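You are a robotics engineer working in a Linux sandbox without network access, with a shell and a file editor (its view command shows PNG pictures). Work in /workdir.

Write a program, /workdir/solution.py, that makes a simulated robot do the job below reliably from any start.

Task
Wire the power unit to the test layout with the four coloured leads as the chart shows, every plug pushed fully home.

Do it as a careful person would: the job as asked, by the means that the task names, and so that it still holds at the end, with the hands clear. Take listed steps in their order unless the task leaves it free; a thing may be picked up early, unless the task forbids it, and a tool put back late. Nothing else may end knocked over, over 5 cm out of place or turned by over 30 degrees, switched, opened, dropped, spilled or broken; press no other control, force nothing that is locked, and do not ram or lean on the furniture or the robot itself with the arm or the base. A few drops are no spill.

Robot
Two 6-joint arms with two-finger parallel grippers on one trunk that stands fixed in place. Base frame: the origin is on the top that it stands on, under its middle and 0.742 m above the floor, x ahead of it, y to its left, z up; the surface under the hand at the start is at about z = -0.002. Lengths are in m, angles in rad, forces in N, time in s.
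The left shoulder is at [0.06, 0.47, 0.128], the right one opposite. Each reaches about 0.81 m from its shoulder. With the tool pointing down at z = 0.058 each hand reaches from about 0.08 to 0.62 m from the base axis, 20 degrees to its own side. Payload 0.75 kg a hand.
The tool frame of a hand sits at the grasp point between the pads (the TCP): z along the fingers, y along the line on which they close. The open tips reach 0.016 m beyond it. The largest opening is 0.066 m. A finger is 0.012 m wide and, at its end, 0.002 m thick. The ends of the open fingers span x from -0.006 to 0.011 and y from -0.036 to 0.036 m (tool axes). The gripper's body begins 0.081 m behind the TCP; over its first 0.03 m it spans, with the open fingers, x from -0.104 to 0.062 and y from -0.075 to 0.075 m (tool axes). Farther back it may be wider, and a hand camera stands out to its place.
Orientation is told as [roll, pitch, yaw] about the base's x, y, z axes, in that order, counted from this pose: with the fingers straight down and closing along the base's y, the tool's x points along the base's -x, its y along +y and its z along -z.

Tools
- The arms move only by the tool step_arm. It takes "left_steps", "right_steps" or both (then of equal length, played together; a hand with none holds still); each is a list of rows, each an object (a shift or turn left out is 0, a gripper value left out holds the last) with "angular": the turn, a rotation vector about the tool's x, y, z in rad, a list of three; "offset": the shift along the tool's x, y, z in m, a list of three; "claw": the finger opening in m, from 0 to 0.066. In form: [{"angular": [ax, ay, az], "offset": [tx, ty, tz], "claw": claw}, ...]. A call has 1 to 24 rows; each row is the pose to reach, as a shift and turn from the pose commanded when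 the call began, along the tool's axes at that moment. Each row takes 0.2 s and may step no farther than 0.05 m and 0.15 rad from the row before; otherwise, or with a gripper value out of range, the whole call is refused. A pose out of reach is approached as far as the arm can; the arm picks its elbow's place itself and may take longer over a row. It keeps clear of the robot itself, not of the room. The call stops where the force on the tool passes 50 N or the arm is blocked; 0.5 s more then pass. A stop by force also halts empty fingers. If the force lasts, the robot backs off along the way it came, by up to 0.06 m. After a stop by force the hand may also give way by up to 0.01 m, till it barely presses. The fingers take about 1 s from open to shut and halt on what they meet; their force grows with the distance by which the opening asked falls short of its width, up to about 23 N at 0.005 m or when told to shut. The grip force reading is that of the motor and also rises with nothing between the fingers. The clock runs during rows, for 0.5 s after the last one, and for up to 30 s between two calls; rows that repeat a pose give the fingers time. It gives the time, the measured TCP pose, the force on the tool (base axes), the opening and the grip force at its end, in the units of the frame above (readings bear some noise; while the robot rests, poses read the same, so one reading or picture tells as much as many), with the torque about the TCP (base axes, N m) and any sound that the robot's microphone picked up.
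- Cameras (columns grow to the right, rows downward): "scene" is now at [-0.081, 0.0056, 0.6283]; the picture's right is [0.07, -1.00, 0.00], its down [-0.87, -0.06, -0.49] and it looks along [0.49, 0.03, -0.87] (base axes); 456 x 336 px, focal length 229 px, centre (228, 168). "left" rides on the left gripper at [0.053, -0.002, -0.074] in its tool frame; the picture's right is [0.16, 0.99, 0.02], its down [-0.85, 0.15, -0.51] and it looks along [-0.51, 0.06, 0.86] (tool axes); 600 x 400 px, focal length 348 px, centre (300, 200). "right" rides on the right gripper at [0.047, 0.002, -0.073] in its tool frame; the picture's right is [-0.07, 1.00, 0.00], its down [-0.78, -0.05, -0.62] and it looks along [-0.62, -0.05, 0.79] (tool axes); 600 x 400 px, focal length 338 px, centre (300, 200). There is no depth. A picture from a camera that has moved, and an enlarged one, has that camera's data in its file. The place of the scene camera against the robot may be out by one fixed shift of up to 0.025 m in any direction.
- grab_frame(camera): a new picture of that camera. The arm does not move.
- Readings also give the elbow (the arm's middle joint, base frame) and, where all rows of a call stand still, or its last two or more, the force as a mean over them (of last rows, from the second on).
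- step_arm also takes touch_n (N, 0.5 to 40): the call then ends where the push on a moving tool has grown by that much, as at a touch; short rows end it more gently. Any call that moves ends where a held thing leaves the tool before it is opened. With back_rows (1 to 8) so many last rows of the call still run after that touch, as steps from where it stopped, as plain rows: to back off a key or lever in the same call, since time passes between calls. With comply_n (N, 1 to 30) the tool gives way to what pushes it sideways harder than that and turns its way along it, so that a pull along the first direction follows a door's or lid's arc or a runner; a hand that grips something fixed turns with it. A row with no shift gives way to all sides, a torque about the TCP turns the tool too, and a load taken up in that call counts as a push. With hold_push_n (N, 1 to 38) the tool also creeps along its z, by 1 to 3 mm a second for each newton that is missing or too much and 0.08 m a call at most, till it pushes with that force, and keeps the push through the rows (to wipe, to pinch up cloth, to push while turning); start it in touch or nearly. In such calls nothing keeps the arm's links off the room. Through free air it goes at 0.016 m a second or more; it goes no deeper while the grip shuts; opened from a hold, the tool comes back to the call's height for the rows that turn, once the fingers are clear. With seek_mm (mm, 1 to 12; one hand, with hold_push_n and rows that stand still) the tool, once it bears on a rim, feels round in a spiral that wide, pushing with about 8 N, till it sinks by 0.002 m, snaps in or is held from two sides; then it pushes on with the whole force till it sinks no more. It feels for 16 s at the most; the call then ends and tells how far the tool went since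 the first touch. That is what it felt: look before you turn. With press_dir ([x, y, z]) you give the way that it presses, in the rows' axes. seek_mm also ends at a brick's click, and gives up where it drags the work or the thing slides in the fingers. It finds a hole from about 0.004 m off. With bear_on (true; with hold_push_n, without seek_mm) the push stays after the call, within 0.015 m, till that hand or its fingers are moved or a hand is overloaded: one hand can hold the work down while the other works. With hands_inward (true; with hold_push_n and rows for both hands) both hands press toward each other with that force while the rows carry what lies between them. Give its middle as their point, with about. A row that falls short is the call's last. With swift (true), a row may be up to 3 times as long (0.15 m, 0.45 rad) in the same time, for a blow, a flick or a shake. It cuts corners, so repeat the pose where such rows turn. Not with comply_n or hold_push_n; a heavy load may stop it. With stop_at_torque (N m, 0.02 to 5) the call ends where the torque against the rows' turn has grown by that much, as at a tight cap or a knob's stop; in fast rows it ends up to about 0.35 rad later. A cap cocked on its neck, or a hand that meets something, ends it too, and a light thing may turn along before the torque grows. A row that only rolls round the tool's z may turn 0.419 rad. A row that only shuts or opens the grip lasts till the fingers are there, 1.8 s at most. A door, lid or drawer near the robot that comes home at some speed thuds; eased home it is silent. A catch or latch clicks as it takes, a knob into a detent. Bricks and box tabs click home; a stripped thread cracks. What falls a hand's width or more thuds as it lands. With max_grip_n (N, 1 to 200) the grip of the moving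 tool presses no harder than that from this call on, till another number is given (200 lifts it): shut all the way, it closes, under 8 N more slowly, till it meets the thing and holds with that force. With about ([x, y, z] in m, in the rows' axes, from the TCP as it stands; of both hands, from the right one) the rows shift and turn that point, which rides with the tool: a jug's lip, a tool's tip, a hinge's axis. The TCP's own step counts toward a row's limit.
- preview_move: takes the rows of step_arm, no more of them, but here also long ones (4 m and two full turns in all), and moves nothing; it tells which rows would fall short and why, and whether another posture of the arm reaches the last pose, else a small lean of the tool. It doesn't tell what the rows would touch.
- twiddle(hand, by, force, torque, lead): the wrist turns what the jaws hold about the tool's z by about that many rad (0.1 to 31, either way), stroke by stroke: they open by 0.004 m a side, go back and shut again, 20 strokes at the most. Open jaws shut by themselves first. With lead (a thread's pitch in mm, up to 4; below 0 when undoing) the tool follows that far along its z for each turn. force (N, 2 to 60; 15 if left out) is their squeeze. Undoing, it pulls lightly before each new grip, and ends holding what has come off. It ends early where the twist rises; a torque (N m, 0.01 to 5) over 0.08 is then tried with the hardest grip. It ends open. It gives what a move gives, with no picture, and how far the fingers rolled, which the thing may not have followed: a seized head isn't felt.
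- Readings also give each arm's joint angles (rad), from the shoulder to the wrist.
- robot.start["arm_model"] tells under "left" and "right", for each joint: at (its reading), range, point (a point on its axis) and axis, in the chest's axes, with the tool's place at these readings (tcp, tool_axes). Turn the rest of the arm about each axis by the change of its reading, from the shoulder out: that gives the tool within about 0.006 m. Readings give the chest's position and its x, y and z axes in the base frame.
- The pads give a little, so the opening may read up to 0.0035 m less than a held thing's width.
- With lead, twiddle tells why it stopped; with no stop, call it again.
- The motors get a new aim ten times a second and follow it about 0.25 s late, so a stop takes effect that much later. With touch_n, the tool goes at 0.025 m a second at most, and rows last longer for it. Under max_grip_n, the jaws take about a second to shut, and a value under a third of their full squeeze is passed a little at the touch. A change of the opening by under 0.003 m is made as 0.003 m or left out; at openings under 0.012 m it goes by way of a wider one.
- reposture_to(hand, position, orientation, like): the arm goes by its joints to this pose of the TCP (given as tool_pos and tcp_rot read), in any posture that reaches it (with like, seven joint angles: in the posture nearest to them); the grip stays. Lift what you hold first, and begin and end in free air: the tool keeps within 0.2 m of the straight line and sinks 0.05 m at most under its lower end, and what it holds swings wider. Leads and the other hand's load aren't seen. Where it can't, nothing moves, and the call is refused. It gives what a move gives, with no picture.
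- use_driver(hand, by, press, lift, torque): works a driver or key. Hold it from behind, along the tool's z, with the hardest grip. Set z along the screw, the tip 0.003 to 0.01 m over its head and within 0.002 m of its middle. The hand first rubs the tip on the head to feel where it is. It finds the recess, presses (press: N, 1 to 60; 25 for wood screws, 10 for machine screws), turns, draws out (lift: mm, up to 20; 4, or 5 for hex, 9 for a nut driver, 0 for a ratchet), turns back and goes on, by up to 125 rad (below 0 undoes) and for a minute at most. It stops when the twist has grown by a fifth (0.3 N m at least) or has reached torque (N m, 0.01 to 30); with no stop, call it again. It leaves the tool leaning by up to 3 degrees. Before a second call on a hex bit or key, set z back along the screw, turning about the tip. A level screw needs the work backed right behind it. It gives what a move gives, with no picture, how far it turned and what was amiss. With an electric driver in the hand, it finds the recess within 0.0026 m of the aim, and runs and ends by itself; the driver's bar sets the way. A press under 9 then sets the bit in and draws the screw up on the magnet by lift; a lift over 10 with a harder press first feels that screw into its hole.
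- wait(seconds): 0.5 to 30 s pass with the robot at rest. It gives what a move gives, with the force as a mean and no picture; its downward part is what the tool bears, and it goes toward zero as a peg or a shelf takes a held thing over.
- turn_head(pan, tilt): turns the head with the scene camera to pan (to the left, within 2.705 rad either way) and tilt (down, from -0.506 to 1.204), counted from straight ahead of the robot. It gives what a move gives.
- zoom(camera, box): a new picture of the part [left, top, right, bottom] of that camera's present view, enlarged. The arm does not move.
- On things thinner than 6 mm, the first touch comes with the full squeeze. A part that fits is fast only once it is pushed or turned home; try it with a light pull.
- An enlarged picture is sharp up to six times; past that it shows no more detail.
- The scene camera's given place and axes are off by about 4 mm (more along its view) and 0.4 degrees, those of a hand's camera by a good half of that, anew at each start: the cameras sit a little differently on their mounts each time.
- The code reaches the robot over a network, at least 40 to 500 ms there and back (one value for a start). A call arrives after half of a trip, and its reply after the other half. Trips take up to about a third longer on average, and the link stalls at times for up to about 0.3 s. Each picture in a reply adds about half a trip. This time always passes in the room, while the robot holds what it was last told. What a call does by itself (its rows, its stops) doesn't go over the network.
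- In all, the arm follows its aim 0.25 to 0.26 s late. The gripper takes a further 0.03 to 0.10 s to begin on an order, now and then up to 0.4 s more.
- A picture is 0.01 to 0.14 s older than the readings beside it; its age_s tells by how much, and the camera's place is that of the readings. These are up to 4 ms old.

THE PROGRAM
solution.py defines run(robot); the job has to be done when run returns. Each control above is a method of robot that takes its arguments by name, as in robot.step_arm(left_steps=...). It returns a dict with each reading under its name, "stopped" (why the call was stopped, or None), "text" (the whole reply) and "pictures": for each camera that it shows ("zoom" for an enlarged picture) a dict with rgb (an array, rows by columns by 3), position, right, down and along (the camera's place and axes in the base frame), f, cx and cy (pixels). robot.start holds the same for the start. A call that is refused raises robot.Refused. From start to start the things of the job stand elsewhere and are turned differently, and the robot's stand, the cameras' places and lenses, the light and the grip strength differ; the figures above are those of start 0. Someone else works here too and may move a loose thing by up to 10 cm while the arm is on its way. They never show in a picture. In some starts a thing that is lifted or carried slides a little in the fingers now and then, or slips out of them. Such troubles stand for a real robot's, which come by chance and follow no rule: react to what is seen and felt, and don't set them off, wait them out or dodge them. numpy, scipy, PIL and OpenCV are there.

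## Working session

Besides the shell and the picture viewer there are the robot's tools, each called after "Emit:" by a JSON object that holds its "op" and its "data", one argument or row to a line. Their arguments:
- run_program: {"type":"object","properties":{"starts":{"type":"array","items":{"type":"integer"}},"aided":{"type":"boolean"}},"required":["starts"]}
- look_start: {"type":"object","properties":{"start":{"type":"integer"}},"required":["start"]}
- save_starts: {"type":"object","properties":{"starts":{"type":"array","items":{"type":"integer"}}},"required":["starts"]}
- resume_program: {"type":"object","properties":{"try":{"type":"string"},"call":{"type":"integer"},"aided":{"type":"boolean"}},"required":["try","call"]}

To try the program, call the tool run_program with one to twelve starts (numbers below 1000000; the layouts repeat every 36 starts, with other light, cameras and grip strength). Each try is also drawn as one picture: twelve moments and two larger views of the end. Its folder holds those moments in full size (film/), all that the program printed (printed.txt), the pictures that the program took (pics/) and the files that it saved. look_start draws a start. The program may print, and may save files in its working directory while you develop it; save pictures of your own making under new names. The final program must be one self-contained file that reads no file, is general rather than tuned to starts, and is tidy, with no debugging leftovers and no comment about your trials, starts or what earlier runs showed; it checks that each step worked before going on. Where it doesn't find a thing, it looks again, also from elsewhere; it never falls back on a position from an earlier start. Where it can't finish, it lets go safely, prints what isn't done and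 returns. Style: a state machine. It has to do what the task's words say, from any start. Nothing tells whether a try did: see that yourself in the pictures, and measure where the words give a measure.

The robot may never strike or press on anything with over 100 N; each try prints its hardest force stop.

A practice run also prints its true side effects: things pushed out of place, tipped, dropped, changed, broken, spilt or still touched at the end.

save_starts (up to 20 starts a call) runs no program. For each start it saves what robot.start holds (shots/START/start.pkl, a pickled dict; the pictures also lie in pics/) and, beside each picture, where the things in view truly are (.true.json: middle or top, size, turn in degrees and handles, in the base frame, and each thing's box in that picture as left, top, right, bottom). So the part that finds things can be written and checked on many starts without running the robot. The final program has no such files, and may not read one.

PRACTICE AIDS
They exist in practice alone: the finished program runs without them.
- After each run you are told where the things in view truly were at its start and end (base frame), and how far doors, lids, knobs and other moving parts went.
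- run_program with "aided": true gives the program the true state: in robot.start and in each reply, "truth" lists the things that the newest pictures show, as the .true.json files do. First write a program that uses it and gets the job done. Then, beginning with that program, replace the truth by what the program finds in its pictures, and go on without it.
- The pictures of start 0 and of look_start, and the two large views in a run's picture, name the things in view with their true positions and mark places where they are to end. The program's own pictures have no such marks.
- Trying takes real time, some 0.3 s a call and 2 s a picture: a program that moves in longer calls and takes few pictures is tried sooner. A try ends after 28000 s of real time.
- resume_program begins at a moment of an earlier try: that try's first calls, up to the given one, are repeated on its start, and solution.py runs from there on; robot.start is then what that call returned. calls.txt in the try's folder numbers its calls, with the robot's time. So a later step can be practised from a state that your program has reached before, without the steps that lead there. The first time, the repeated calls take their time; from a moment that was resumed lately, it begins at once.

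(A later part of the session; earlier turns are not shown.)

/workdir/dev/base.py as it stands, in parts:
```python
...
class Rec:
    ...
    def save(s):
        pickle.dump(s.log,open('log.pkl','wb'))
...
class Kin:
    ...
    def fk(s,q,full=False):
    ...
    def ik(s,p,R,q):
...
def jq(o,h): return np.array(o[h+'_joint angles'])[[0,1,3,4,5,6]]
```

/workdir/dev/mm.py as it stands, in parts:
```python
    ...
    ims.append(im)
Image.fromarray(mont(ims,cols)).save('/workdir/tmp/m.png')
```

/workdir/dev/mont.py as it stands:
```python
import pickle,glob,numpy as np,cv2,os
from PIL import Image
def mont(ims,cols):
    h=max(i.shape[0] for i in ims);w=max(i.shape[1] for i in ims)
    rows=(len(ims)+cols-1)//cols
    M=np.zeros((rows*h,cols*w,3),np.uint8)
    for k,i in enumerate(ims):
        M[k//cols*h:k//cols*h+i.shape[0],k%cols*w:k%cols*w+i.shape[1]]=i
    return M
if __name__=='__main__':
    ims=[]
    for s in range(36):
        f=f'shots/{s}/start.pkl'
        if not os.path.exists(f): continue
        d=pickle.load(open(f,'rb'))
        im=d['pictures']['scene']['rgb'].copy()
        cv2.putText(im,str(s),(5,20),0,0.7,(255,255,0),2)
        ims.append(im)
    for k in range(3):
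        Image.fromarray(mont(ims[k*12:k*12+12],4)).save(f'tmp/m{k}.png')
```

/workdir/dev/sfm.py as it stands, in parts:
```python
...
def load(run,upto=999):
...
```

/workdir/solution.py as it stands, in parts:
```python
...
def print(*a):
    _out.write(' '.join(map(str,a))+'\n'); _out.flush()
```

```bash
cd /workdir && cat > dev/fitj2.py <<'E'
import sys
sys.path.insert(0,'dev')
from base import *
np.set_printoptions(precision=2,suppress=True,linewidth=220)
for run,h,sl in(('runs/006_start0','right',slice(48,72)),('runs/005_start24','right',slice(0,16)),('runs/005_start24','right',slice(30,50))):
    L=pickle.load(open(run+'/log.pkl','rb'));st=L[0][2]
    k=Kin(st,h);cm=[(i,c[h]) for i,c in L[-1][2]][sl]
    qp=None
    for i,c in cm:
        o=L[i][2];q=jq(o,h);qc=k.ik(*c,q)
        T=k.fk(q,True)[2].T@np.r_[o.get(h+'_mean force',o[h+'_force']),o[h+'_torque']]
        if qp is not None:print(' '.join('%5.0f'%x for x in (qc-qcp)*1000),'|',' '.join('%5.0f'%x for x in (q-qp)*1000),'|',' '.join('%4.0f'%x for x in (q-qc)*1000),'|',' '.join('%5.2f'%x for x in T))
        qp=q;qcp=qc
    print()
E
python3 dev/fitj2.py
```

```text
    0    -2    -1     1     3    -2 |     0     0     0     0     2     0 |    7   21  -11    3    3   -5 |  0.66 -0.05 -0.61  0.12 -0.47 -0.01
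    0    -2    -1     1     3    -2 |     0    -2     0     0     1     0 |    7   20   -9    3    2   -3 |  0.31  0.31 -0.35  0.07 -0.38  0.00
    0    -2    -1     1     3    -2 |    -2    -5     0     0     2     0 |    5   17   -8    2    1   -1 |  0.31 -0.00 -0.80 -0.10 -0.57 -0.05
    0    -2    -1     1     3    -2 |     0     0     0     0     2     0 |    5   18   -7    1    1    0 |  0.23 -0.09 -0.72 -0.08 -0.48 -0.01
    0    -2    -1     1     3    -2 |     0     0     0     0     3     0 |    5   20   -6   -0    1    2 |  0.07  0.23 -0.12  0.04 -0.20  0.01
    0    -2    -1     1     3    -2 |     0    -2     0     2     2    -2 |    5   20   -5    1    1    1 |  0.64  0.22 -0.27  0.15 -0.32 -0.01
    0    -2    -1     1     3    -2 |     0    -4     0     2     3    -1 |    5   17   -3    2    1    2 |  0.28  0.36 -0.46  0.02 -0.46  0.02
    0    -2    -1     1     3    -2 |     0     0     0     0     0     0 |    5   19   -2    1   -1    3 | -0.09  0.83  0.08  0.00 -0.27 -0.01
    0    -2    -1     1     3    -1 |     0    -1     0     2     6    -4 |    5   19   -1    2    2    1 |  0.40  0.90  0.22  0.19 -0.25  0.01
   -0     2     1    -1    -3     1 |     0     0     0     0     0     0 |    5   18   -2    3    5   -1 | -0.04  0.55  0.03  0.03 -0.20  0.02
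   -0     2     1    -1    -3     2 |     0     0     0     0    -2     0 |    5   16   -3    4    5   -2 |  0.07  0.21 -0.04  0.01 -0.09 -0.00
   -0     2     1    -1    -3     2 |     0     0     0     0    -4     0 |    5   15   -5    5    4   -4 |  0.27  0.43  0.09  0.08 -0.13 -0.03
   -0     2     1    -1    -3     2 |     0     0     0     0    -3     0 |    5   13   -6    6    3   -5 |  0.04 -0.03 -0.83 -0.10 -0.52  0.03
   -0     2     1    -1    -3     2 |     0     0     0    -2     0     0 |    5   11   -7    5    6   -7 |  0.00 -0.02 -0.37 -0.09 -0.21 -0.03
   -0     2     1    -1    -3     2 |     0     0     1    -2    -7     0 |    5   10   -7    4    1   -8 |  0.29 -0.03 -0.48 -0.00 -0.33 -0.02
   -0     2     1    -1    -3     2 |     0     0     0     0    -2     2 |    5    8   -8    5    2   -8 | -0.17 -0.19 -0.38 -0.15 -0.14 -0.03
   -0     2     1    -1    -3     2 |     0     0     0     0     0     0 |    5    7  -10    5    4  -10 |  0.55  0.10 -0.34  0.11 -0.27 -0.03
   -0     2     1    -1    -3     2 |     0     0     0     0    -1     2 |    5    5  -11    6    6   -9 |  0.19 -0.34 -0.45 -0.04 -0.16 -0.04
   -0     2     1    -1    -3     2 |     0     0     4    -2    -4     1 |    5    3   -8    5    4  -10 | -0.10 -0.04 -0.51 -0.09 -0.28 -0.01
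   -0     2     1    -1    -2     2 |     0     0     0    -1    -2     0 |    5    2   -9    5    5  -11 |  0.07 -0.37 -0.74 -0.11 -0.31 -0.02
   -0     2     1    -1    -2     2 |     0     0     0     0    -3     2 |    5    0  -10    6    4  -11 |  0.14 -0.83 -0.95 -0.10 -0.30 -0.00
   -0     2     1    -1    -2     2 |     0     0     2    -2     0     4 |    5   -1   -9    5    7   -8 | -0.08 -0.44 -0.66 -0.12 -0.22  0.01
   -0     2     1    -1    -2     2 |     0     0     1     0    -4     1 |    5   -3   -9    6    5   -9 | -0.02 -0.36 -0.18 -0.08  0.06 -0.03

 -164  -224   100   325  -102  -592 |  -152  -209    80   309  -103  -572 |   12   16   -7  -21    6   21 |  0.18 -0.10 -0.69 -0.00 -0.42 -0.01
  233   410  -381   -53   -77   -74 |   217   397  -359   -44   -79   -87 |   -4    3   15  -12    4    8 | -0.13  0.23  0.59  0.05  0.35  0.03
 -335  -528   437   110   127  -314 |  -321  -523   420   103   122  -309 |   10    8   -2  -19   -0   13 |  0.14 -0.21 -0.63  0.03 -0.35  0.00
   73  -202   187   -75  -186  -232 |    66  -204   187   -71  -178  -231 |    3    5   -2  -15    8   14 |  0.08 -0.07 -0.58 -0.02 -0.29 -0.01
   -9   732  -756   151   439   -57 |    -7   727  -738   148   426   -63 |    5   -0   16  -18   -5    8 |  0.01  0.08  0.61 -0.04  0.37 -0.04
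  232   378  -430  -439   127  1114 |   222   386  -435  -427   129  1102 |   -5    8   11   -6   -3   -4 | -0.34  0.09  0.69  0.02  0.55 -0.03
   47    44   -21   315    24   262 |    52    42   -33   303    27   263 |   -0    6   -1  -18   -0   -3 | -0.03 -0.35 -0.27 -0.06 -0.05 -0.04
 -320  -775   886  -158  -309  -803 |  -313  -771   885  -150  -301  -789 |    6   10   -1  -11    8   12 |  0.01 -0.07 -0.40 -0.02 -0.17  0.05
  430   744  -781   -93   146   593 |   421   738  -759   -89   131   578 |   -3    4   21   -7   -7   -3 | -0.21  0.35  0.86  0.09  0.50 -0.04
 -250  -493   723   230  -285  -328 |  -239  -478   696   217  -274  -307 |    8   19   -6  -20    4   18 |  0.11  0.17 -0.44 -0.03 -0.34 -0.02
   37   435  -536     1   239   -56 |    23   420  -520     8   236   -68 |   -5    4   10  -14    0    6 | -0.18  0.01  0.56  0.01  0.39  0.02
 -214  -421   504   222  -206  -770 |  -206  -412   494   220  -206  -768 |    3   14   -1  -16    0    8 |  0.07  0.14 -0.49  0.08 -0.36  0.03
  -59  -143    83  -132  -108   497 |   -58  -139    78  -124  -101   485 |    3   18   -6   -7    8   -4 |  0.10  0.01 -0.52  0.02 -0.29 -0.02
  124  -158   513  -708  -395   484 |   108  -170   519  -715  -400   492 |  -13    6    0  -14    2    4 |  0.01 -0.01 -0.40 -0.06 -0.17  0.01
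  287   361  -847   356   525  -122 |   299   357  -826   352   520  -115 |   -1    2   21  -18   -2   11 | -0.09  0.12  0.54  0.02  0.32 -0.02

   -4    -4     4    -4    -4    -4 |     0     0     0     0     0     2 |   -5    7    6   -6    7   -3 | -0.19  0.10  0.53  0.06  0.35  0.03
   -4    -4     4    -4    -4    -4 |     0     0     0    -9    -5     4 |   -1   11    2  -11    6    5 | -0.25 -0.39 -0.54 -0.15 -0.15  0.03
   -4    -4     4    -4    -4    -4 |    -2     0     0    -2    -2    -7 |    1   15   -2   -9    8    2 |  0.34 -0.15 -0.37  0.06 -0.19  0.03
   -4    -4     4    -4    -4    -4 |    -5     0     0     0    -1    -4 |    0   19   -6   -5   11    2 |  0.12 -0.11 -0.50 -0.07 -0.28  0.00
   -4    -4     4    -4    -4    -4 |     2     0     8   -12   -13     0 |    6   23   -2  -13    2    6 |  0.19  0.09 -0.48  0.02 -0.37  0.00
   -4    -4     4    -4    -4    -4 |    -9    -4     4     0    -1    -3 |    1   23   -2   -9    5    7 |  0.29  0.08 -0.58 -0.01 -0.42  0.01
   -4    -4     4    -4    -4    -4 |    -4    -2     0     0    -2    -6 |    1   25   -6   -5    7    5 |  0.57  0.37 -0.82  0.05 -0.72  0.01
   -4    -4     4    -4    -4    -4 |    -1    -5     7    -9    -5    -1 |    4   24   -3  -10    6    8 |  0.41 -0.13 -0.87  0.02 -0.58  0.01
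   -4    -4     4    -4    -4    -4 |    -7    -2     0     0    -2    -7 |    1   26   -7   -6    8    5 |  0.36 -0.04 -0.77  0.06 -0.50  0.06
   -4    -4     4    -4    -4    -4 |    -2    -5     9    -8    -7    -2 |    3   25   -2  -10    5    7 |  0.41  0.34 -0.51  0.10 -0.52  0.04
  -10   -10    10   -10   -10   -10 |   -10    -8     7    -6    -5   -12 |    3   27   -5   -6   10    5 |  0.29 -0.31 -1.03 -0.04 -0.53  0.04
   10    10   -10    10    10    10 |     3     0     0    -1     1    15 |   -4   17    5  -17    1   10 | -0.20 -0.26 -0.69 -0.20 -0.32 -0.02
    4     4    -4     4     4     4 |     4     0     0     1     7     2 |   -4   13    9  -20    4    8 |  0.32  0.54  0.35  0.14  0.01 -0.03
    4     4    -4     4     4     4 |     0     0    -2    11     4     0 |   -8    9   11  -13    4    4 | -0.25  0.40  0.89  0.07  0.45 -0.01
    4     4    -4     4     4     4 |     5     0     0     0     0     2 |   -7    5   15  -17   -0    2 | -0.38  0.33  0.82  0.00  0.42 -0.04
    4     4    -4     4     4     4 |     3     0    -5     8     3     0 |   -8    1   14  -13   -1   -2 | -0.47  0.20  1.13  0.05  0.69 -0.01
    4     4    -4     4     4     4 |     7     8    -9     0     9     3 |   -5    5    9  -17    4   -3 | -0.19 -0.25  0.36 -0.04  0.33 -0.04
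    4     4    -4     4     4     4 |     2     0     0     6    -2     4 |   -7    1   13  -15   -2   -3 |  0.33  0.05  0.68  0.15  0.41 -0.04
    4     4    -4     4     4     4 |     9     7    -9     0    14    12 |   -2    4    8  -19    8    5 | -0.26  0.26  0.64  0.04  0.32  0.03
```

```bash
cd /workdir && df -h . | tail -1; du -sh runs; mkdir -p dev/src && cat > dev/src/10_head.py <<'E'
"""Wires the power unit to the test layout as the chart shows."""
from dataclasses import dataclass, field

import cv2
import numpy as np
from scipy import ndimage
from scipy.optimize import least_squares, linear_sum_assignment
from scipy.spatial.transform import Rotation

UP = np.array([0.0, 0.0, 1.0])
FINGERS_DOWN = np.diag([-1.0, 1.0, -1.0])
WIDE_OPEN = 0.066


# ---------------------------------------------------------------- geometry

def turn(vector):
    return cv2.Rodrigues(np.asarray(vector, float))[0]


def turn_vector(matrix):
    return Rotation.from_matrix(matrix).as_rotvec()


def unit(vector):
    return vector / np.linalg.norm(vector, axis=-1, keepdims=True)


def wrap(angle):
    return (angle + np.pi) % (2 * np.pi) - np.pi


def heading(yaw):
    return np.array([np.cos(yaw), np.sin(yaw), 0.0])


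def hand_axes(yaw, tilt, roll=0.0):
    """Tool axes facing `yaw`, the fingers swung forward from straight down by `tilt`."""
    return turn([0, 0, yaw]) @ turn([roll, 0, 0]) @ turn([0, -tilt, 0]) @ FINGERS_DOWN


@dataclass
class Pose:
    p: np.ndarray
    R: np.ndarray

    def __matmul__(self, other):
        return Pose(self.p + self.R @ other.p, self.R @ other.R)

    def inverse(self):
        return Pose(-self.R.T @ self.p, self.R.T)

    def outer(self, points):
        return np.asarray(points) @ self.R.T + self.p

    def inner(self, points):
        return (np.asarray(points) - self.p) @ self.R

    def shifted(self, shift):
        return Pose(self.p + shift, self.R)

    def toward(self, other, part):
        return Pose(self.p + part * (other.p - self.p),
                    self.R @ turn(part * turn_vector(self.R.T @ other.R)))

    def steps_to(self, other, length, angle):
        return max(1, int(np.ceil(max(np.linalg.norm(other.p - self.p) / length,
                                      np.linalg.norm(turn_vector(self.R.T @ other.R)) / angle))))


class Setback(Exception):
    """A step did not work out; the state machine decides how to go on."""


E
cat > dev/src/20_arm.py <<'E'
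# ---------------------------------------------------------------- arms

class Chain:
    """Kinematics of one arm: waist, shoulder, elbow and a spherical wrist."""

    JOINTS = [0, 1, 3, 4, 5, 6]

    def __init__(self, model, chest):
        self.limits = np.array(model["range"])[self.JOINTS]
        self.points = np.array(model["point"])[self.JOINTS] + chest
        self.axes = unit(np.array(model["axis"])[self.JOINTS])
        self.tool = Pose(np.array(model["tcp"]) + chest, turn(turn_vector(np.array(model["tool_axes"]).T)))
        self.tool, self.points, self.axes = self.links(-np.array(model["at"])[self.JOINTS])
        self.wrist_in_tool = self.tool.inner(self.points[4])

    def links(self, q):
        """The tool's pose, and a point on each joint's axis with that axis."""
        R, shift, points, axes = np.eye(3), np.zeros(3), [], []
        for point, axis, angle in zip(self.points, self.axes, q):
            points.append(R @ point + shift)
            axes.append(R @ axis)
            R = R @ turn(axis * angle)
            shift = points[-1] - R @ point
        return Pose(shift, R) @ self.tool, np.array(points), np.array(axes)

    def pose(self, q):
        return self.links(q)[0]

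    def jacobian(self, q, point):
        """How a point given in tool axes moves with each joint."""
        tool, points, axes = self.links(q)
        return np.cross(axes, tool.outer(point) - points).T

    def joints(self, pose):
        """Joint angles for a pose, elbow up; they may lie outside the limits."""
        upper, fore = self.points[2] - self.points[1], self.points[4] - self.points[2]
        reach = pose.outer(self.wrist_in_tool) - self.points[1]
        a, b, c = (np.linalg.norm(v) for v in (upper, fore, reach))
        rise = [np.arcsin(v[2] / n) for v, n in ((upper, a), (fore, b), (reach, c))]
        at_shoulder = np.arccos(np.clip((a * a + c * c - b * b) / (2 * a * c), -1, 1))
        bend = np.arccos(np.clip((c * c - a * a - b * b) / (2 * a * b), -1, 1))
        q = np.zeros(6)
        q[0] = self.axes[0, 2] * wrap(np.arctan2(reach[1], reach[0]) - np.arctan2(fore[1], fore[0]))
        q[1] = rise[0] - rise[2] - at_shoulder
        q[2] = bend - rise[0] + rise[1]
        arm = turn(self.axes[0] * q[0]) @ turn(self.axes[1] * q[1]) @ turn(self.axes[2] * q[2])
        basis = np.column_stack([self.axes[3], self.axes[4], np.cross(self.axes[3], self.axes[4])])
        M = basis.T @ arm.T @ pose.R @ self.tool.R.T @ basis
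        q[3] = np.arctan2(M[1, 0], -M[2, 0])
        q[4] = np.arccos(np.clip(M[0, 0], -1, 1))
        q[5] = np.arctan2(M[0, 1], M[0, 2]) * np.sign(self.axes[3] @ self.axes[5])
        return q

    def weight_torque(self, q):
        tool, points, axes = self.links(q)
        masses = ((0.8, (points[1] + points[2]) / 2, 2), (0.7, (points[2] + points[4]) / 2, 3),
                  (0.9, 0.45 * points[4] + 0.55 * tool.p, 5))
        torque = np.zeros(6)
        for mass, centre, n in masses:
            torque[:n] += (np.cross(centre - points[:n], -9.8 * mass * UP) * axes[:n]).sum(1)
        return torque


E
cat > dev/t1.py <<'E'
exec(open('dev/src/10_head.py').read()+open('dev/src/20_arm.py').read())
import pickle
np.set_printoptions(precision=4,suppress=True,linewidth=200)
st=pickle.load(open('shots/1/start.pkl','rb'))
for h in('left','right'):
    c=Chain(st['arm_model'][h],np.array([0,0,0.128]))
    print(c.points,c.axes,c.tool,c.wrist_in_tool)
    for q in ([0.9,-0.4,2.1,-0.2,1.3,0.6],[0.2,0.4,1.1,0.6,0.5,-2.9]):
        print(c.joints(c.pose(np.array(q))))
E
python3 dev/t1.py
```

```text
/dev/vda        252G  1.9G   80G   3% /
411M	runs
[[0.06   0.47   0.08  ]
 [0.06   0.47   0.128 ]
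 [0.1196 0.47   0.428 ]
 [0.1195 0.47   0.628 ]
 [0.1195 0.47   0.728 ]
 [0.1195 0.47   0.8327]] [[ 0.      0.     -1.    ]
 [ 0.      1.      0.    ]
 [ 0.      1.     -0.    ]
 [ 0.0001 -0.     -1.    ]
 [-0.      1.     -0.0001]
 [ 0.0001 -0.     -1.    ]] Pose(p=array([0.1195, 0.47  , 0.9277]), R=array([[ 1.    ,  0.0007, -0.0009],
       [-0.0007,  1.    ,  0.    ],
       [ 0.0009, -0.    ,  1.    ]])) [-0.0001  0.     -0.1997]
[ 2.6116 -0.4     2.0999 -0.116   1.6539  2.2743]
[ 1.9116  0.4     1.1001 -1.2195  1.4533 -0.8067]
[[ 0.06   -0.47    0.08  ]
 [ 0.06   -0.47    0.128 ]
 [ 0.1196 -0.4699  0.428 ]
 [ 0.1195 -0.47    0.628 ]
 [ 0.1196 -0.47    0.728 ]
 [ 0.1196 -0.47    0.8327]] [[ 0.      0.      1.    ]
 [-0.0001  1.      0.    ]
 [-0.0001  1.      0.    ]
 [ 0.      0.      1.    ]
 [-0.0001  1.     -0.    ]
 [ 0.0001  0.      1.    ]] Pose(p=array([ 0.1195, -0.47  ,  0.9276]), R=array([[ 1.    , -0.001 , -0.0007],
       [ 0.001 ,  1.    ,  0.0001],
       [ 0.0007, -0.0001,  1.    ]])) [-0.      0.     -0.1997]
[ 2.6044 -0.3999  2.0998 -0.1175  1.653   2.2672]
[ 1.9042  0.4001  1.0997 -1.2186  1.4461 -0.8094]
```

```bash
cd /workdir && sed -i 's/np.arctan2(fore\[1\], fore\[0\])/np.arctan2(upper[1], upper[0])/' dev/src/20_arm.py && python3 dev/t1.py | tail -2 && cat >> dev/src/20_arm.py <<'E'
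class Arm:
    """One arm with its camera. Poses are true ones: the joints' zero errors are allowed for."""

    SAG = np.array([0, 2.8, 2.9, 8.0, 4.0, 0]) * 1e-3
    PLAY = np.array([4.0, 1.0, 2.0, 2.5, 1.5, 4.0]) * 1e-3
    PLAY_PER_TORQUE = np.array([0, 1.5, 1.3, 0, 2.0, 0]) * 1e-3

    def __init__(self, robot, name):
        start, model = robot.start, robot.start["arm_model"][name]
        self.robot, self.name = robot, name
        self.side = 1 if name == "left" else -1
        self.chain = Chain(model, np.round(start["chest position"], 3))
        self.errors = np.zeros(12)
        self.read(start)
        self.mount = self.chain.pose(self.q).inverse() @ reported_pose(start["pictures"][name])
        self.aim = self.chain.pose(self.q - self.sag(self.q))
        self.bias = np.zeros(6)
        self.claw = self.width

    def read(self, reply):
        rotation = Rotation.from_euler("xyz", reply[self.name + "_tcp_rot"]).as_matrix()
        self.q = self.chain.joints(Pose(np.array(reply[self.name + "_tool_pos"]), rotation @ FINGERS_DOWN))
        self.width = reply[self.name + "_grip_width"]
        self.force = np.array(reply.get(self.name + "_mean force", reply[self.name + "_force"]))

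    def pose_at(self, q):
        return self.chain.pose(q + self.errors[:6])

    def joints_for(self, pose):
        q = self.chain.joints(pose) - self.errors[:6]
        q[5] = wrap(q[5])
        return q

    @property
    def pose(self):
        return self.pose_at(self.q)

    @property
    def eye(self):
        """The camera's pose in tool axes."""
        return Pose(self.mount.p + self.errors[6:9], turn(self.errors[9:]) @ self.mount.R)

    def sag(self, q):
        return self.SAG * self.chain.weight_torque(q)

    def play(self, q):
        """Half the width of the band in which friction holds each joint."""
        return self.PLAY + self.PLAY_PER_TORQUE * abs(self.chain.weight_torque(q))

    def send(self, aims, claw=None, **options):
        """Plays up to 24 commanded poses and learns from where the joints come to rest."""
        self.claw = self.claw if claw is None else claw
        rows = [{"offset": self.aim.inner(aim.p).tolist(), "angular": turn_vector(self.aim.R.T @ aim.R).tolist()}
                for aim in aims]
        if claw is not None:
            rows[0]["claw"] = float(claw)
        before = self.q
        reply = self.robot.step_arm(**{self.name + "_steps": rows}, **options)
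        self.read(reply)
        self.aim = aims[-1]
        if reply["stopped"]:
            self.aim = self.chain.pose(self.q)
            raise Setback(f"{self.name} arm {reply['stopped']}")
        self.slid = np.sign(self.q - before) * (abs(self.q - before) > 0.002)
        return reply

    def learn_friction(self):
        off = self.q - self.chain.joints(self.aim) - self.sag(self.q)
        play = self.play(self.q)
        self.bias = np.where(self.slid != 0, off + self.slid * play, np.clip(self.bias, off - play, off + play))

    def follow(self, path, claw=None, rest=1):
        """Moves through a list of joint angles."""
        aims, last = [], self.aim
        for q in path:
            aim = self.chain.pose(q - self.sag(q) - self.bias)
            n = last.steps_to(aim, 0.048, 0.14)
            aims += [last.toward(aim, (k + 1) / n) for k in range(n)]
            last = aim
        aims += [last] * rest
        while aims:
            n = len(aims) if len(aims) <= 20 else min(20, len(aims) - 4)
            self.send(aims[:n], claw)
            aims = aims[n:]

    def look(self, box=None):
        if box is None:
            data = self.robot.grab_frame(camera=self.name)["pictures"][self.name]
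        else:
            data = self.robot.zoom(camera=self.name, box=box)["pictures"]["zoom"]
        return Picture(self, data)


def reported_pose(data):
    axes = np.column_stack([data["right"], data["down"], data["along"]])
    return Pose(np.array(data["position"], float), turn(turn_vector(axes)))


class Picture:
    """A hand camera's picture; its pose follows the arm's calibration as that improves."""

    def __init__(self, arm, data):
        self.arm, self.rgb, self.f = arm, np.ascontiguousarray(data["rgb"]), float(data["f"])
        self.centre = np.array([data["cx"], data["cy"]]) - 0.5
        self.q = arm.chain.joints(reported_pose(data) @ arm.mount.inverse())
        self.opening = arm.width

    @property
    def tool(self):
        return self.arm.pose_at(self.q)

    @property
    def camera(self):
        return self.tool @ self.arm.eye

    def pixels(self, seen):
        """Pixels of points given in camera axes."""
        return seen[..., :2] / np.maximum(seen[..., 2:], 1e-3) * self.f + self.centre

    def project(self, points):
        return self.pixels(self.camera.inner(points))

    def rays(self, pixels):
        flat = (np.asarray(pixels, float) - self.centre) / self.f
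        return unit(np.concatenate([flat, np.ones_like(flat[..., :1])], -1)) @ self.camera.R.T

    def on_plane(self, pixels, point, normal):
        rays, eye = self.rays(pixels), self.camera.p
        return eye + rays * ((point - eye) @ normal / (rays @ normal))[..., None]


E
cat > dev/src/30_rings.py <<'E'
# ---------------------------------------------------------------- sockets

def sample(image, pixels):
    return ndimage.map_coordinates(image, [pixels[..., 1], pixels[..., 0]], order=1, mode="nearest")


def ellipse_through(points):
    """Centre, the matrix that maps the unit circle on the ellipse, and the points' relative misfit."""
    centre, size, angle = cv2.fitEllipse(points.astype(np.float32))
    shape = turn([0, 0, np.radians(angle)])[:2, :2] * np.maximum(np.nan_to_num(size), 0.1) / 2
    radii = np.linalg.norm(np.linalg.solve(shape, (points - centre).T), axis=0)
    return np.array(centre), shape, radii - 1


def find_rings(picture):
    """Sockets: whole light rings with a small dark hole. Gives centre and long radius in pixels."""
    grey = cv2.GaussianBlur(cv2.cvtColor(picture.rgb, cv2.COLOR_RGB2GRAY).astype(np.float32), (0, 0), 0.6)
    angles = np.linspace(0, 2 * np.pi, 36, endpoint=False)
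    circle = np.column_stack([np.cos(angles), np.sin(angles)])
    radii = np.linspace(0.7, 1.3, 25)
    rings = []
    for level in range(40, 220, 15):
        contours, tree = cv2.findContours((grey > level).astype(np.uint8), cv2.RETR_CCOMP, cv2.CHAIN_APPROX_NONE)
        for k, contour in enumerate(contours):
            if tree[0, k, 2] < 0 or not 22 <= len(contour) <= 700:
                continue
            centre, shape, misfit = ellipse_through(contour[:, 0].astype(float))
            if not misfit.std() < 0.09 or any(np.linalg.norm(centre - c) < r for c, r in rings):
                continue
            shape = shape * (1 + 0.5 / np.linalg.norm(shape, axis=0))
            spokes = circle @ shape.T
            profile = sample(grey, centre + spokes[:, None] * radii[:, None])
            light, dark = np.median(profile[:, 0]), np.median(profile[:, -1])
            middle = (light + dark) / 2
            if light < 1.35 * dark + 5 or profile[:, 0].min() < middle or sample(grey, centre[None])[0] > middle:
                continue
            falling = np.minimum.accumulate(profile, axis=1)
            edge = np.array([np.interp(-middle, -row, radii) for row in falling])
            centre, shape, misfit = ellipse_through(centre + spokes * edge[:, None])
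            inner = sample(grey, centre + 0.56 * circle @ shape.T)
            if misfit.std() < 0.02 and inner.min() > 0.9 * middle and np.median(inner) > (light + middle) / 2:
                rings.append((centre, np.linalg.norm(shape, axis=0).max()))
    return rings


E
cat > dev/wrap.txt <<'E'


# ---- development wrapper
import pickle as _pickle, builtins as _b, traceback as _tb, time as _time
np.set_printoptions(precision=4,suppress=True,linewidth=200)
_out=open('out.txt','w'); _log=[]
def print(*a):
    _out.write('[%d] '%(len(_log)-1)+' '.join(map(str,a))+'\n'); _out.flush()
note=print
class _Rec:
    def __init__(s,robot):
        s.r=robot; s.start=robot.start; s.Refused=robot.Refused; s.f=open('log.pkl','wb'); s.put('start',{},robot.start)
    def put(s,n,k,o):
        d={a:b for a,b in o.items() if a!='pictures'}
        d['pictures']={c:{a:b for a,b in p.items() if a!='rgb'} for c,p in o.get('pictures',{}).items()}
        _log.append(n); _pickle.dump((n,k,d),s.f); s.f.flush()
        if 'truth' in o: s.truth=o['truth']
        for line in o['text'].split('\n') if n in('step_arm','wait') else []:
            if not line.startswith(('t:','left_','right_','chest','head','left joints','right joints','stops so')): print('   !!',line)
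    def __getattr__(s,n):
        def f(**k):
            o=getattr(s.r,n)(**k); s.put(n,k,o); return o
        return f
_run=run
def run(robot):
    try: _run(_Rec(robot))
    except Exception:
        print(_tb.format_exc()); _b.print(_tb.format_exc()[-600:])
    print('cpu',_time.process_time())
E
cat > dev/e1.py <<'E'
def jpath(a,b):
    n=int(np.ceil(abs(b-a).max()/0.1))+1
    return [a+(b-a)*(k+1)/n for k in range(n)]
def run(robot):
    A=[Arm(robot,h) for h in('left','right')]
    def go(a,p,*o):
        a.follow(jpath(a.q,a.joints_for(Pose(np.array(p),hand_axes(*o)))),rest=2)
        print(a.name,p,o,a.q)
    L,R=A
    go(L,[0.28,0.22,0.28],0,0); go(R,[0.3,-0.35,0.28],0,0)
    for a in (L,R):
        s=a.side
        y0=0.05
        for p,o in [([0.24,0.13*s,0.13],(0.1-0.1*s,0.75)),([0.26,0.0,0.10],(0.7,0.6)),([0.26,0.0,0.10],(-0.5,0.6)),([0.25,0.18*s,0.10],(0.0,0.3)),([0.25,0.18*s,0.14],(-0.8*s,0.5)),
                    ([0.22,0.1*s,0.16],(0.0,0.5,0.4)),([0.22,0.1*s,0.16],(0.0,0.5,-0.4)),([0.22,0.15*s,0.2],(1.2*s,0.0)),([0.2,0.1*s,0.22],(0,0)),([0.25,0.2*s,0.25],(0,-0.4)),([0.32,0.36*s,0.25],(0,-0.4)),([0.2,0.2*s,0.25],(0,-0.7)),([0.26,0.12,0.22],(0,0.6)),([0.26,0.0,0.22],(0,0.6))]:
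            go(a,p,*o); a.look()
        go(a,[0.33,0.33*s,0.28],0,-0.2)
E
cat dev/src/[123]*.py dev/e1.py dev/wrap.txt > solution.py
```

```text
[ 0.8991 -0.3999  2.0998 -0.1999  1.3     0.599 ]
[ 0.1989  0.4001  1.0997  0.6016  0.501  -2.9017]
```

Emit:
{"op": "run_program", "data": {
  "starts": [0,9,10,32],
  "aided": true
}}

```text
start 0: the program ran to its end; ended at 107 s after 60 calls; force stops 0; side effects: none; picture: runs/007_start0/film.png
truly, at the start (base frame, m): red lead middle [0.217, -0.02, 0.002]; red plug middle [0.284, 0.25, 0.004], turned 62.0 degrees; red plug middle [0.215, -0.308, 0.004], turned 143.0 degrees; blue lead middle [0.238, 0.021, 0.0]; blue plug middle [0.168, 0.286, 0.004], turned 49.0 degrees; blue plug middle [0.288, -0.24, 0.004], turned 51.0 degrees; green lead middle [0.327, 0.135, 0.0]; green plug middle [0.307, 0.435, 0.004], turned -4.0 degrees; green plug middle [0.35, -0.165, 0.004], turned -175.0 degrees; yellow lead middle [0.21, 0.074, 0.001]; yellow plug middle [0.213, 0.37, 0.004], turned 47.0 degrees; yellow plug middle [0.16, -0.216, 0.004], turned 119.0 degrees; test layout chart middle [0.59, 0.073, 0.125], turned -86.0 degrees
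truly, at the end (base frame, m): red lead middle [0.217, -0.02, 0.002]; red plug middle [0.284, 0.25, 0.004], turned 62.0 degrees; red plug middle [0.215, -0.308, 0.004], turned 143.0 degrees; blue lead middle [0.238, 0.021, 0.0]; blue plug middle [0.168, 0.286, 0.004], turned 49.0 degrees; blue plug middle [0.288, -0.24, 0.004], turned 51.0 degrees; green lead middle [0.327, 0.135, 0.0]; green plug middle [0.307, 0.435, 0.004], turned -4.0 degrees; green plug middle [0.35, -0.165, 0.004], turned -175.0 degrees; yellow lead middle [0.21, 0.074, 0.001]; yellow plug middle [0.213, 0.37, 0.004], turned 47.0 degrees; yellow plug middle [0.16, -0.216, 0.004], turned 119.0 degrees; yellow model paint pot middle [0.618, -0.346, 0.02], turned -57.0 degrees; grey model paint pot middle [0.606, -0.219, 0.02], turned 86.0 degrees; test layout chart middle [0.59, 0.073, 0.125], turned -86.0 degrees; brown model paint pot middle [0.647, -0.399, 0.02], turned -91.0 degrees

start 9: the program ran to its end; ended at 99 s after 60 calls; force stops 0; side effects: none; picture: runs/007_start9/film.png
truly, at the start (base frame, m): red lead middle [0.263, 0.01, 0.0]; red plug middle [0.284, 0.273, 0.004], turned 96.0 degrees; red plug middle [0.245, -0.278, 0.004], turned 121.0 degrees; blue lead middle [0.102, 0.001, 0.0]; blue plug middle [0.176, 0.248, 0.004], turned 112.0 degrees; blue plug middle [0.126, -0.282, 0.004], turned 68.0 degrees; green lead middle [0.333, 0.109, 0.0]; green plug middle [0.348, 0.392, 0.004], turned 115.0 degrees; green plug middle [0.327, -0.169, 0.004], turned 111.0 degrees; yellow lead middle [0.215, 0.097, 0.0]; yellow plug middle [0.23, 0.389, 0.004], turned 100.0 degrees; yellow plug middle [0.188, -0.185, 0.004], turned 55.0 degrees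; test layout chart middle [0.621, 0.06, 0.132], turned -92.0 degrees
truly, at the end (base frame, m): red lead middle [0.263, 0.01, 0.0]; red plug middle [0.245, -0.278, 0.004], turned 121.0 degrees; blue lead middle [0.102, 0.001, 0.0]; blue plug middle [0.176, 0.248, 0.004], turned 112.0 degrees; blue plug middle [0.126, -0.282, 0.004], turned 68.0 degrees; green lead middle [0.333, 0.109, 0.0]; green plug middle [0.327, -0.169, 0.004], turned 111.0 degrees; yellow lead middle [0.215, 0.097, 0.0]; yellow plug middle [0.188, -0.185, 0.004], turned 55.0 degrees; yellow model paint pot middle [0.625, -0.341, 0.023], turned 3.0 degrees; grey model paint pot middle [0.628, -0.241, 0.023], turned 93.0 degrees; blue model paint pot middle [0.656, -0.298, 0.023], turned 40.0 degrees; brown model paint pot middle [0.649, -0.42, 0.023], turned -81.0 degrees; test layout chart middle [0.621, 0.06, 0.132], turned -92.0 degrees

start 10: the program ran to its end; ended at 117 s after 60 calls; force stops 0; side effects: none; picture: runs/007_start10/film.png
truly, at the start (base frame, m): red lead middle [0.274, -0.006, -0.002]; red plug middle [0.296, 0.287, 0.002], turned 28.0 degrees; red plug middle [0.288, -0.305, 0.002], turned 158.0 degrees; blue lead middle [0.201, -0.012, -0.002]; blue plug middle [0.177, 0.26, 0.002], turned 169.0 degrees; blue plug middle [0.259, -0.287, 0.002], turned 18.0 degrees; green lead middle [0.32, 0.056, -0.002]; green plug middle [0.348, 0.341, 0.002], turned 108.0 degrees; green plug middle [0.37, -0.21, 0.002], turned 51.0 degrees; yellow lead middle [0.236, 0.123, -0.001]; yellow plug middle [0.265, 0.417, 0.002], turned 19.0 degrees; yellow plug middle [0.269, -0.169, 0.002], turned 112.0 degrees; test layout chart middle [0.621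, 0.083, 0.132], turned -89.0 degrees; grey model paint pot middle [0.676, -0.223, 0.019], turned 82.0 degrees; yellow model paint pot middle [0.632, -0.33, 0.019], turned -61.0 degrees
truly, at the end (base frame, m): red lead middle [0.274, -0.006, -0.002]; red plug middle [0.296, 0.287, 0.002], turned 28.0 degrees; red plug middle [0.288, -0.305, 0.002], turned 158.0 degrees; blue lead middle [0.201, -0.012, -0.002]; blue plug middle [0.177, 0.26, 0.002], turned 169.0 degrees; blue plug middle [0.259, -0.287, 0.002], turned 18.0 degrees; green lead middle [0.32, 0.056, -0.002]; green plug middle [0.37, -0.21, 0.002], turned 51.0 degrees; yellow lead middle [0.236, 0.123, -0.001]; yellow plug middle [0.265, 0.417, 0.002], turned 19.0 degrees; yellow plug middle [0.269, -0.169, 0.002], turned 112.0 degrees; yellow model paint pot middle [0.632, -0.33, 0.019], turned -61.0 degrees; test layout chart middle [0.621, 0.083, 0.132], turned -89.0 degrees; brown model paint pot middle [0.657, -0.416, 0.019], turned -82.0 degrees; blue model paint pot middle [0.687, -0.301, 0.019], turned 42.0 degrees; grey model paint pot middle [0.676, -0.223, 0.019], turned 82.0 degrees

start 32: the program ran to its end; ended at 116 s after 60 calls; force stops 0; side effects: none; picture: runs/007_start32/film.png
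truly, at the start (base frame, m): red lead middle [0.096, -0.027, -0.006]; red plug middle [0.129, 0.268, -0.003], turned 66.0 degrees; red plug middle [0.111, -0.304, -0.003], turned 92.0 degrees; blue lead middle [0.075, -0.103, -0.007]; blue plug middle [0.101, 0.191, -0.003], turned -63.0 degrees; blue plug middle [0.14, -0.353, -0.003], turned 91.0 degrees; green lead middle [0.267, -0.031, -0.007]; green plug middle [0.279, 0.269, -0.003], turned 15.0 degrees; green plug middle [0.256, -0.332, -0.003], turned 179.0 degrees; yellow lead middle [0.227, 0.119, -0.007]; yellow plug middle [0.275, 0.384, -0.003], turned 26.0 degrees; yellow plug middle [0.203, -0.155, -0.003], turned 51.0 degrees; test layout chart middle [0.551, -0.03, 0.125], turned -96.0 degrees; grey model paint pot middle [0.539, -0.292, 0.015], turned 41.0 degrees; blue model paint pot middle [0.589, -0.372, 0.015], turned -39.0 degrees; yellow model paint pot middle [0.53, -0.43, 0.015], turned -16.0 degrees
truly, at the end (base frame, m): red lead middle [0.096, -0.027, -0.006]; red plug middle [0.129, 0.268, -0.003], turned 66.0 degrees; red plug middle [0.111, -0.304, -0.003], turned 92.0 degrees; blue lead middle [0.075, -0.103, -0.007]; blue plug middle [0.101, 0.191, -0.003], turned -63.0 degrees; blue plug middle [0.14, -0.353, -0.003], turned 91.0 degrees; green lead middle [0.267, -0.031, -0.007]; green plug middle [0.279, 0.269, -0.003], turned 15.0 degrees; green plug middle [0.256, -0.332, -0.003], turned 179.0 degrees; yellow lead middle [0.227, 0.119, -0.007]; yellow plug middle [0.275, 0.384, -0.003], turned 26.0 degrees; yellow plug middle [0.203, -0.155, -0.003], turned 51.0 degrees; grey model paint pot middle [0.539, -0.292, 0.015], turned 41.0 degrees; yellow model paint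 pot middle [0.53, -0.43, 0.015], turned -16.0 degrees; blue model paint pot middle [0.589, -0.372, 0.015], turned -39.0 degrees; brown model paint pot middle [0.556, -0.516, 0.015], turned -81.0 degrees
```

```bash
cd /workdir; grep '!!' runs/007*/out.txt; cat > dev/lib.py <<'E'
import glob,pickle,json,os,sys
sys.path.insert(0,'/workdir/dev')
from mont import mont,Image
def note(*a): print(*a)
exec(compile(''.join(open(f).read() for f in sorted(glob.glob('/workdir/dev/src/*.py'))),'src','exec'))
np.set_printoptions(precision=4,suppress=True,linewidth=200)
class Lazy(dict):
    def __missing__(s,k):
        if k=='rgb': return np.array(Image.open(s['file']).convert('RGB'))
        raise KeyError(k)
def load(run):
    if not run.startswith('/'): run='/workdir/runs/'+run
    L=[]
    with open(run+'/log.pkl','rb') as f:
        while True:
            try:L.append(pickle.load(f))
            except EOFError:break
    fs=sorted(glob.glob(run+'/pics/*.png'),key=lambda f:int(os.path.basename(f).split('_')[0]))
    js=[json.load(open(f[:-3]+'json')) for f in fs];k=0
    for i,(n,_,o) in enumerate(L):
        for c,p in o['pictures'].items():
            p=o['pictures'][c]=Lazy(p)
            for j in range(k if i else 0,len(fs)):
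                if fs[j].endswith(c+'.png') and np.allclose(js[j]['position'],p['position']) and js[j]['f']==p['f']:
                    p['file']=fs[j];k=max(k,j+1);break
    return L
class Fake:
    def __init__(s,L): s.start=L[0][2]
def pictures(L,arms=None):
    arms=arms or {h:Arm(Fake(L),h) for h in('left','right')};P=[]
    for i,(n,k,o) in enumerate(L):
        if n=='step_arm':
            for a in arms.values(): a.read(o)
        for c,p in o['pictures'].items():
            h=k.get('camera',c)
            if h in arms and 'file' in p: P.append(Picture(arms[h],p));P[-1].i=i;P[-1].file=p['file']
    return arms,P
def show(ims,cols,sc=1):
    M=mont(ims,cols)
    if sc!=1: M=cv2.resize(M,None,fx=sc,fy=sc,interpolation=cv2.INTER_AREA)
    Image.fromarray(M).save('/workdir/tmp/m.png')
def label(im,t):
    cv2.putText(im,str(t),(4,22),0,0.7,(255,0,255),2);return im
E
cat > dev/t2.py <<'E'
from lib import *
import time
for run in sys.argv[1:]:
    L=load(run);arms,P=pictures(L);ims=[];t=time.time();ns=[]
    for p in P:
        im=p.rgb.copy();R=find_rings(p);ns.append(len(R))
        for c,r in R: cv2.circle(im,tuple(np.round(c).astype(int)),int(r+6),(255,0,0),2)
        ims.append(label(im,p.i))
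    print(run,ns,time.time()-t)
show(ims,5,0.62)
E
python3 dev/t2.py 007_start{0,9,10,32}
```

```text
007_start0 [0, 3, 5, 2, 4, 1, 3, 4, 4, 3, 2, 3, 0, 0, 2, 2, 4, 3, 3, 2, 4, 3, 2, 1, 3, 1, 0, 2, 3, 1] 0.5718624591827393
007_start9 [2, 3, 7, 5, 3, 2, 5, 4, 4, 1, 2, 4, 0, 0, 7, 6, 4, 4, 3, 2, 4, 5, 2, 1, 2, 0, 0, 0, 7, 5] 0.4232761859893799
007_start10 [1, 4, 6, 5, 3, 2, 4, 4, 4, 2, 2, 3, 0, 0, 8, 5, 6, 5, 4, 2, 5, 7, 3, 2, 4, 3, 0, 0, 8, 6] 0.5690855979919434
007_start32 [0, 0, 4, 3, 1, 3, 3, 4, 2, 3, 3, 4, 0, 2, 1, 0, 4, 3, 2, 1, 3, 5, 3, 2, 3, 0, 0, 0, 6, 5] 0.5640175342559814
```

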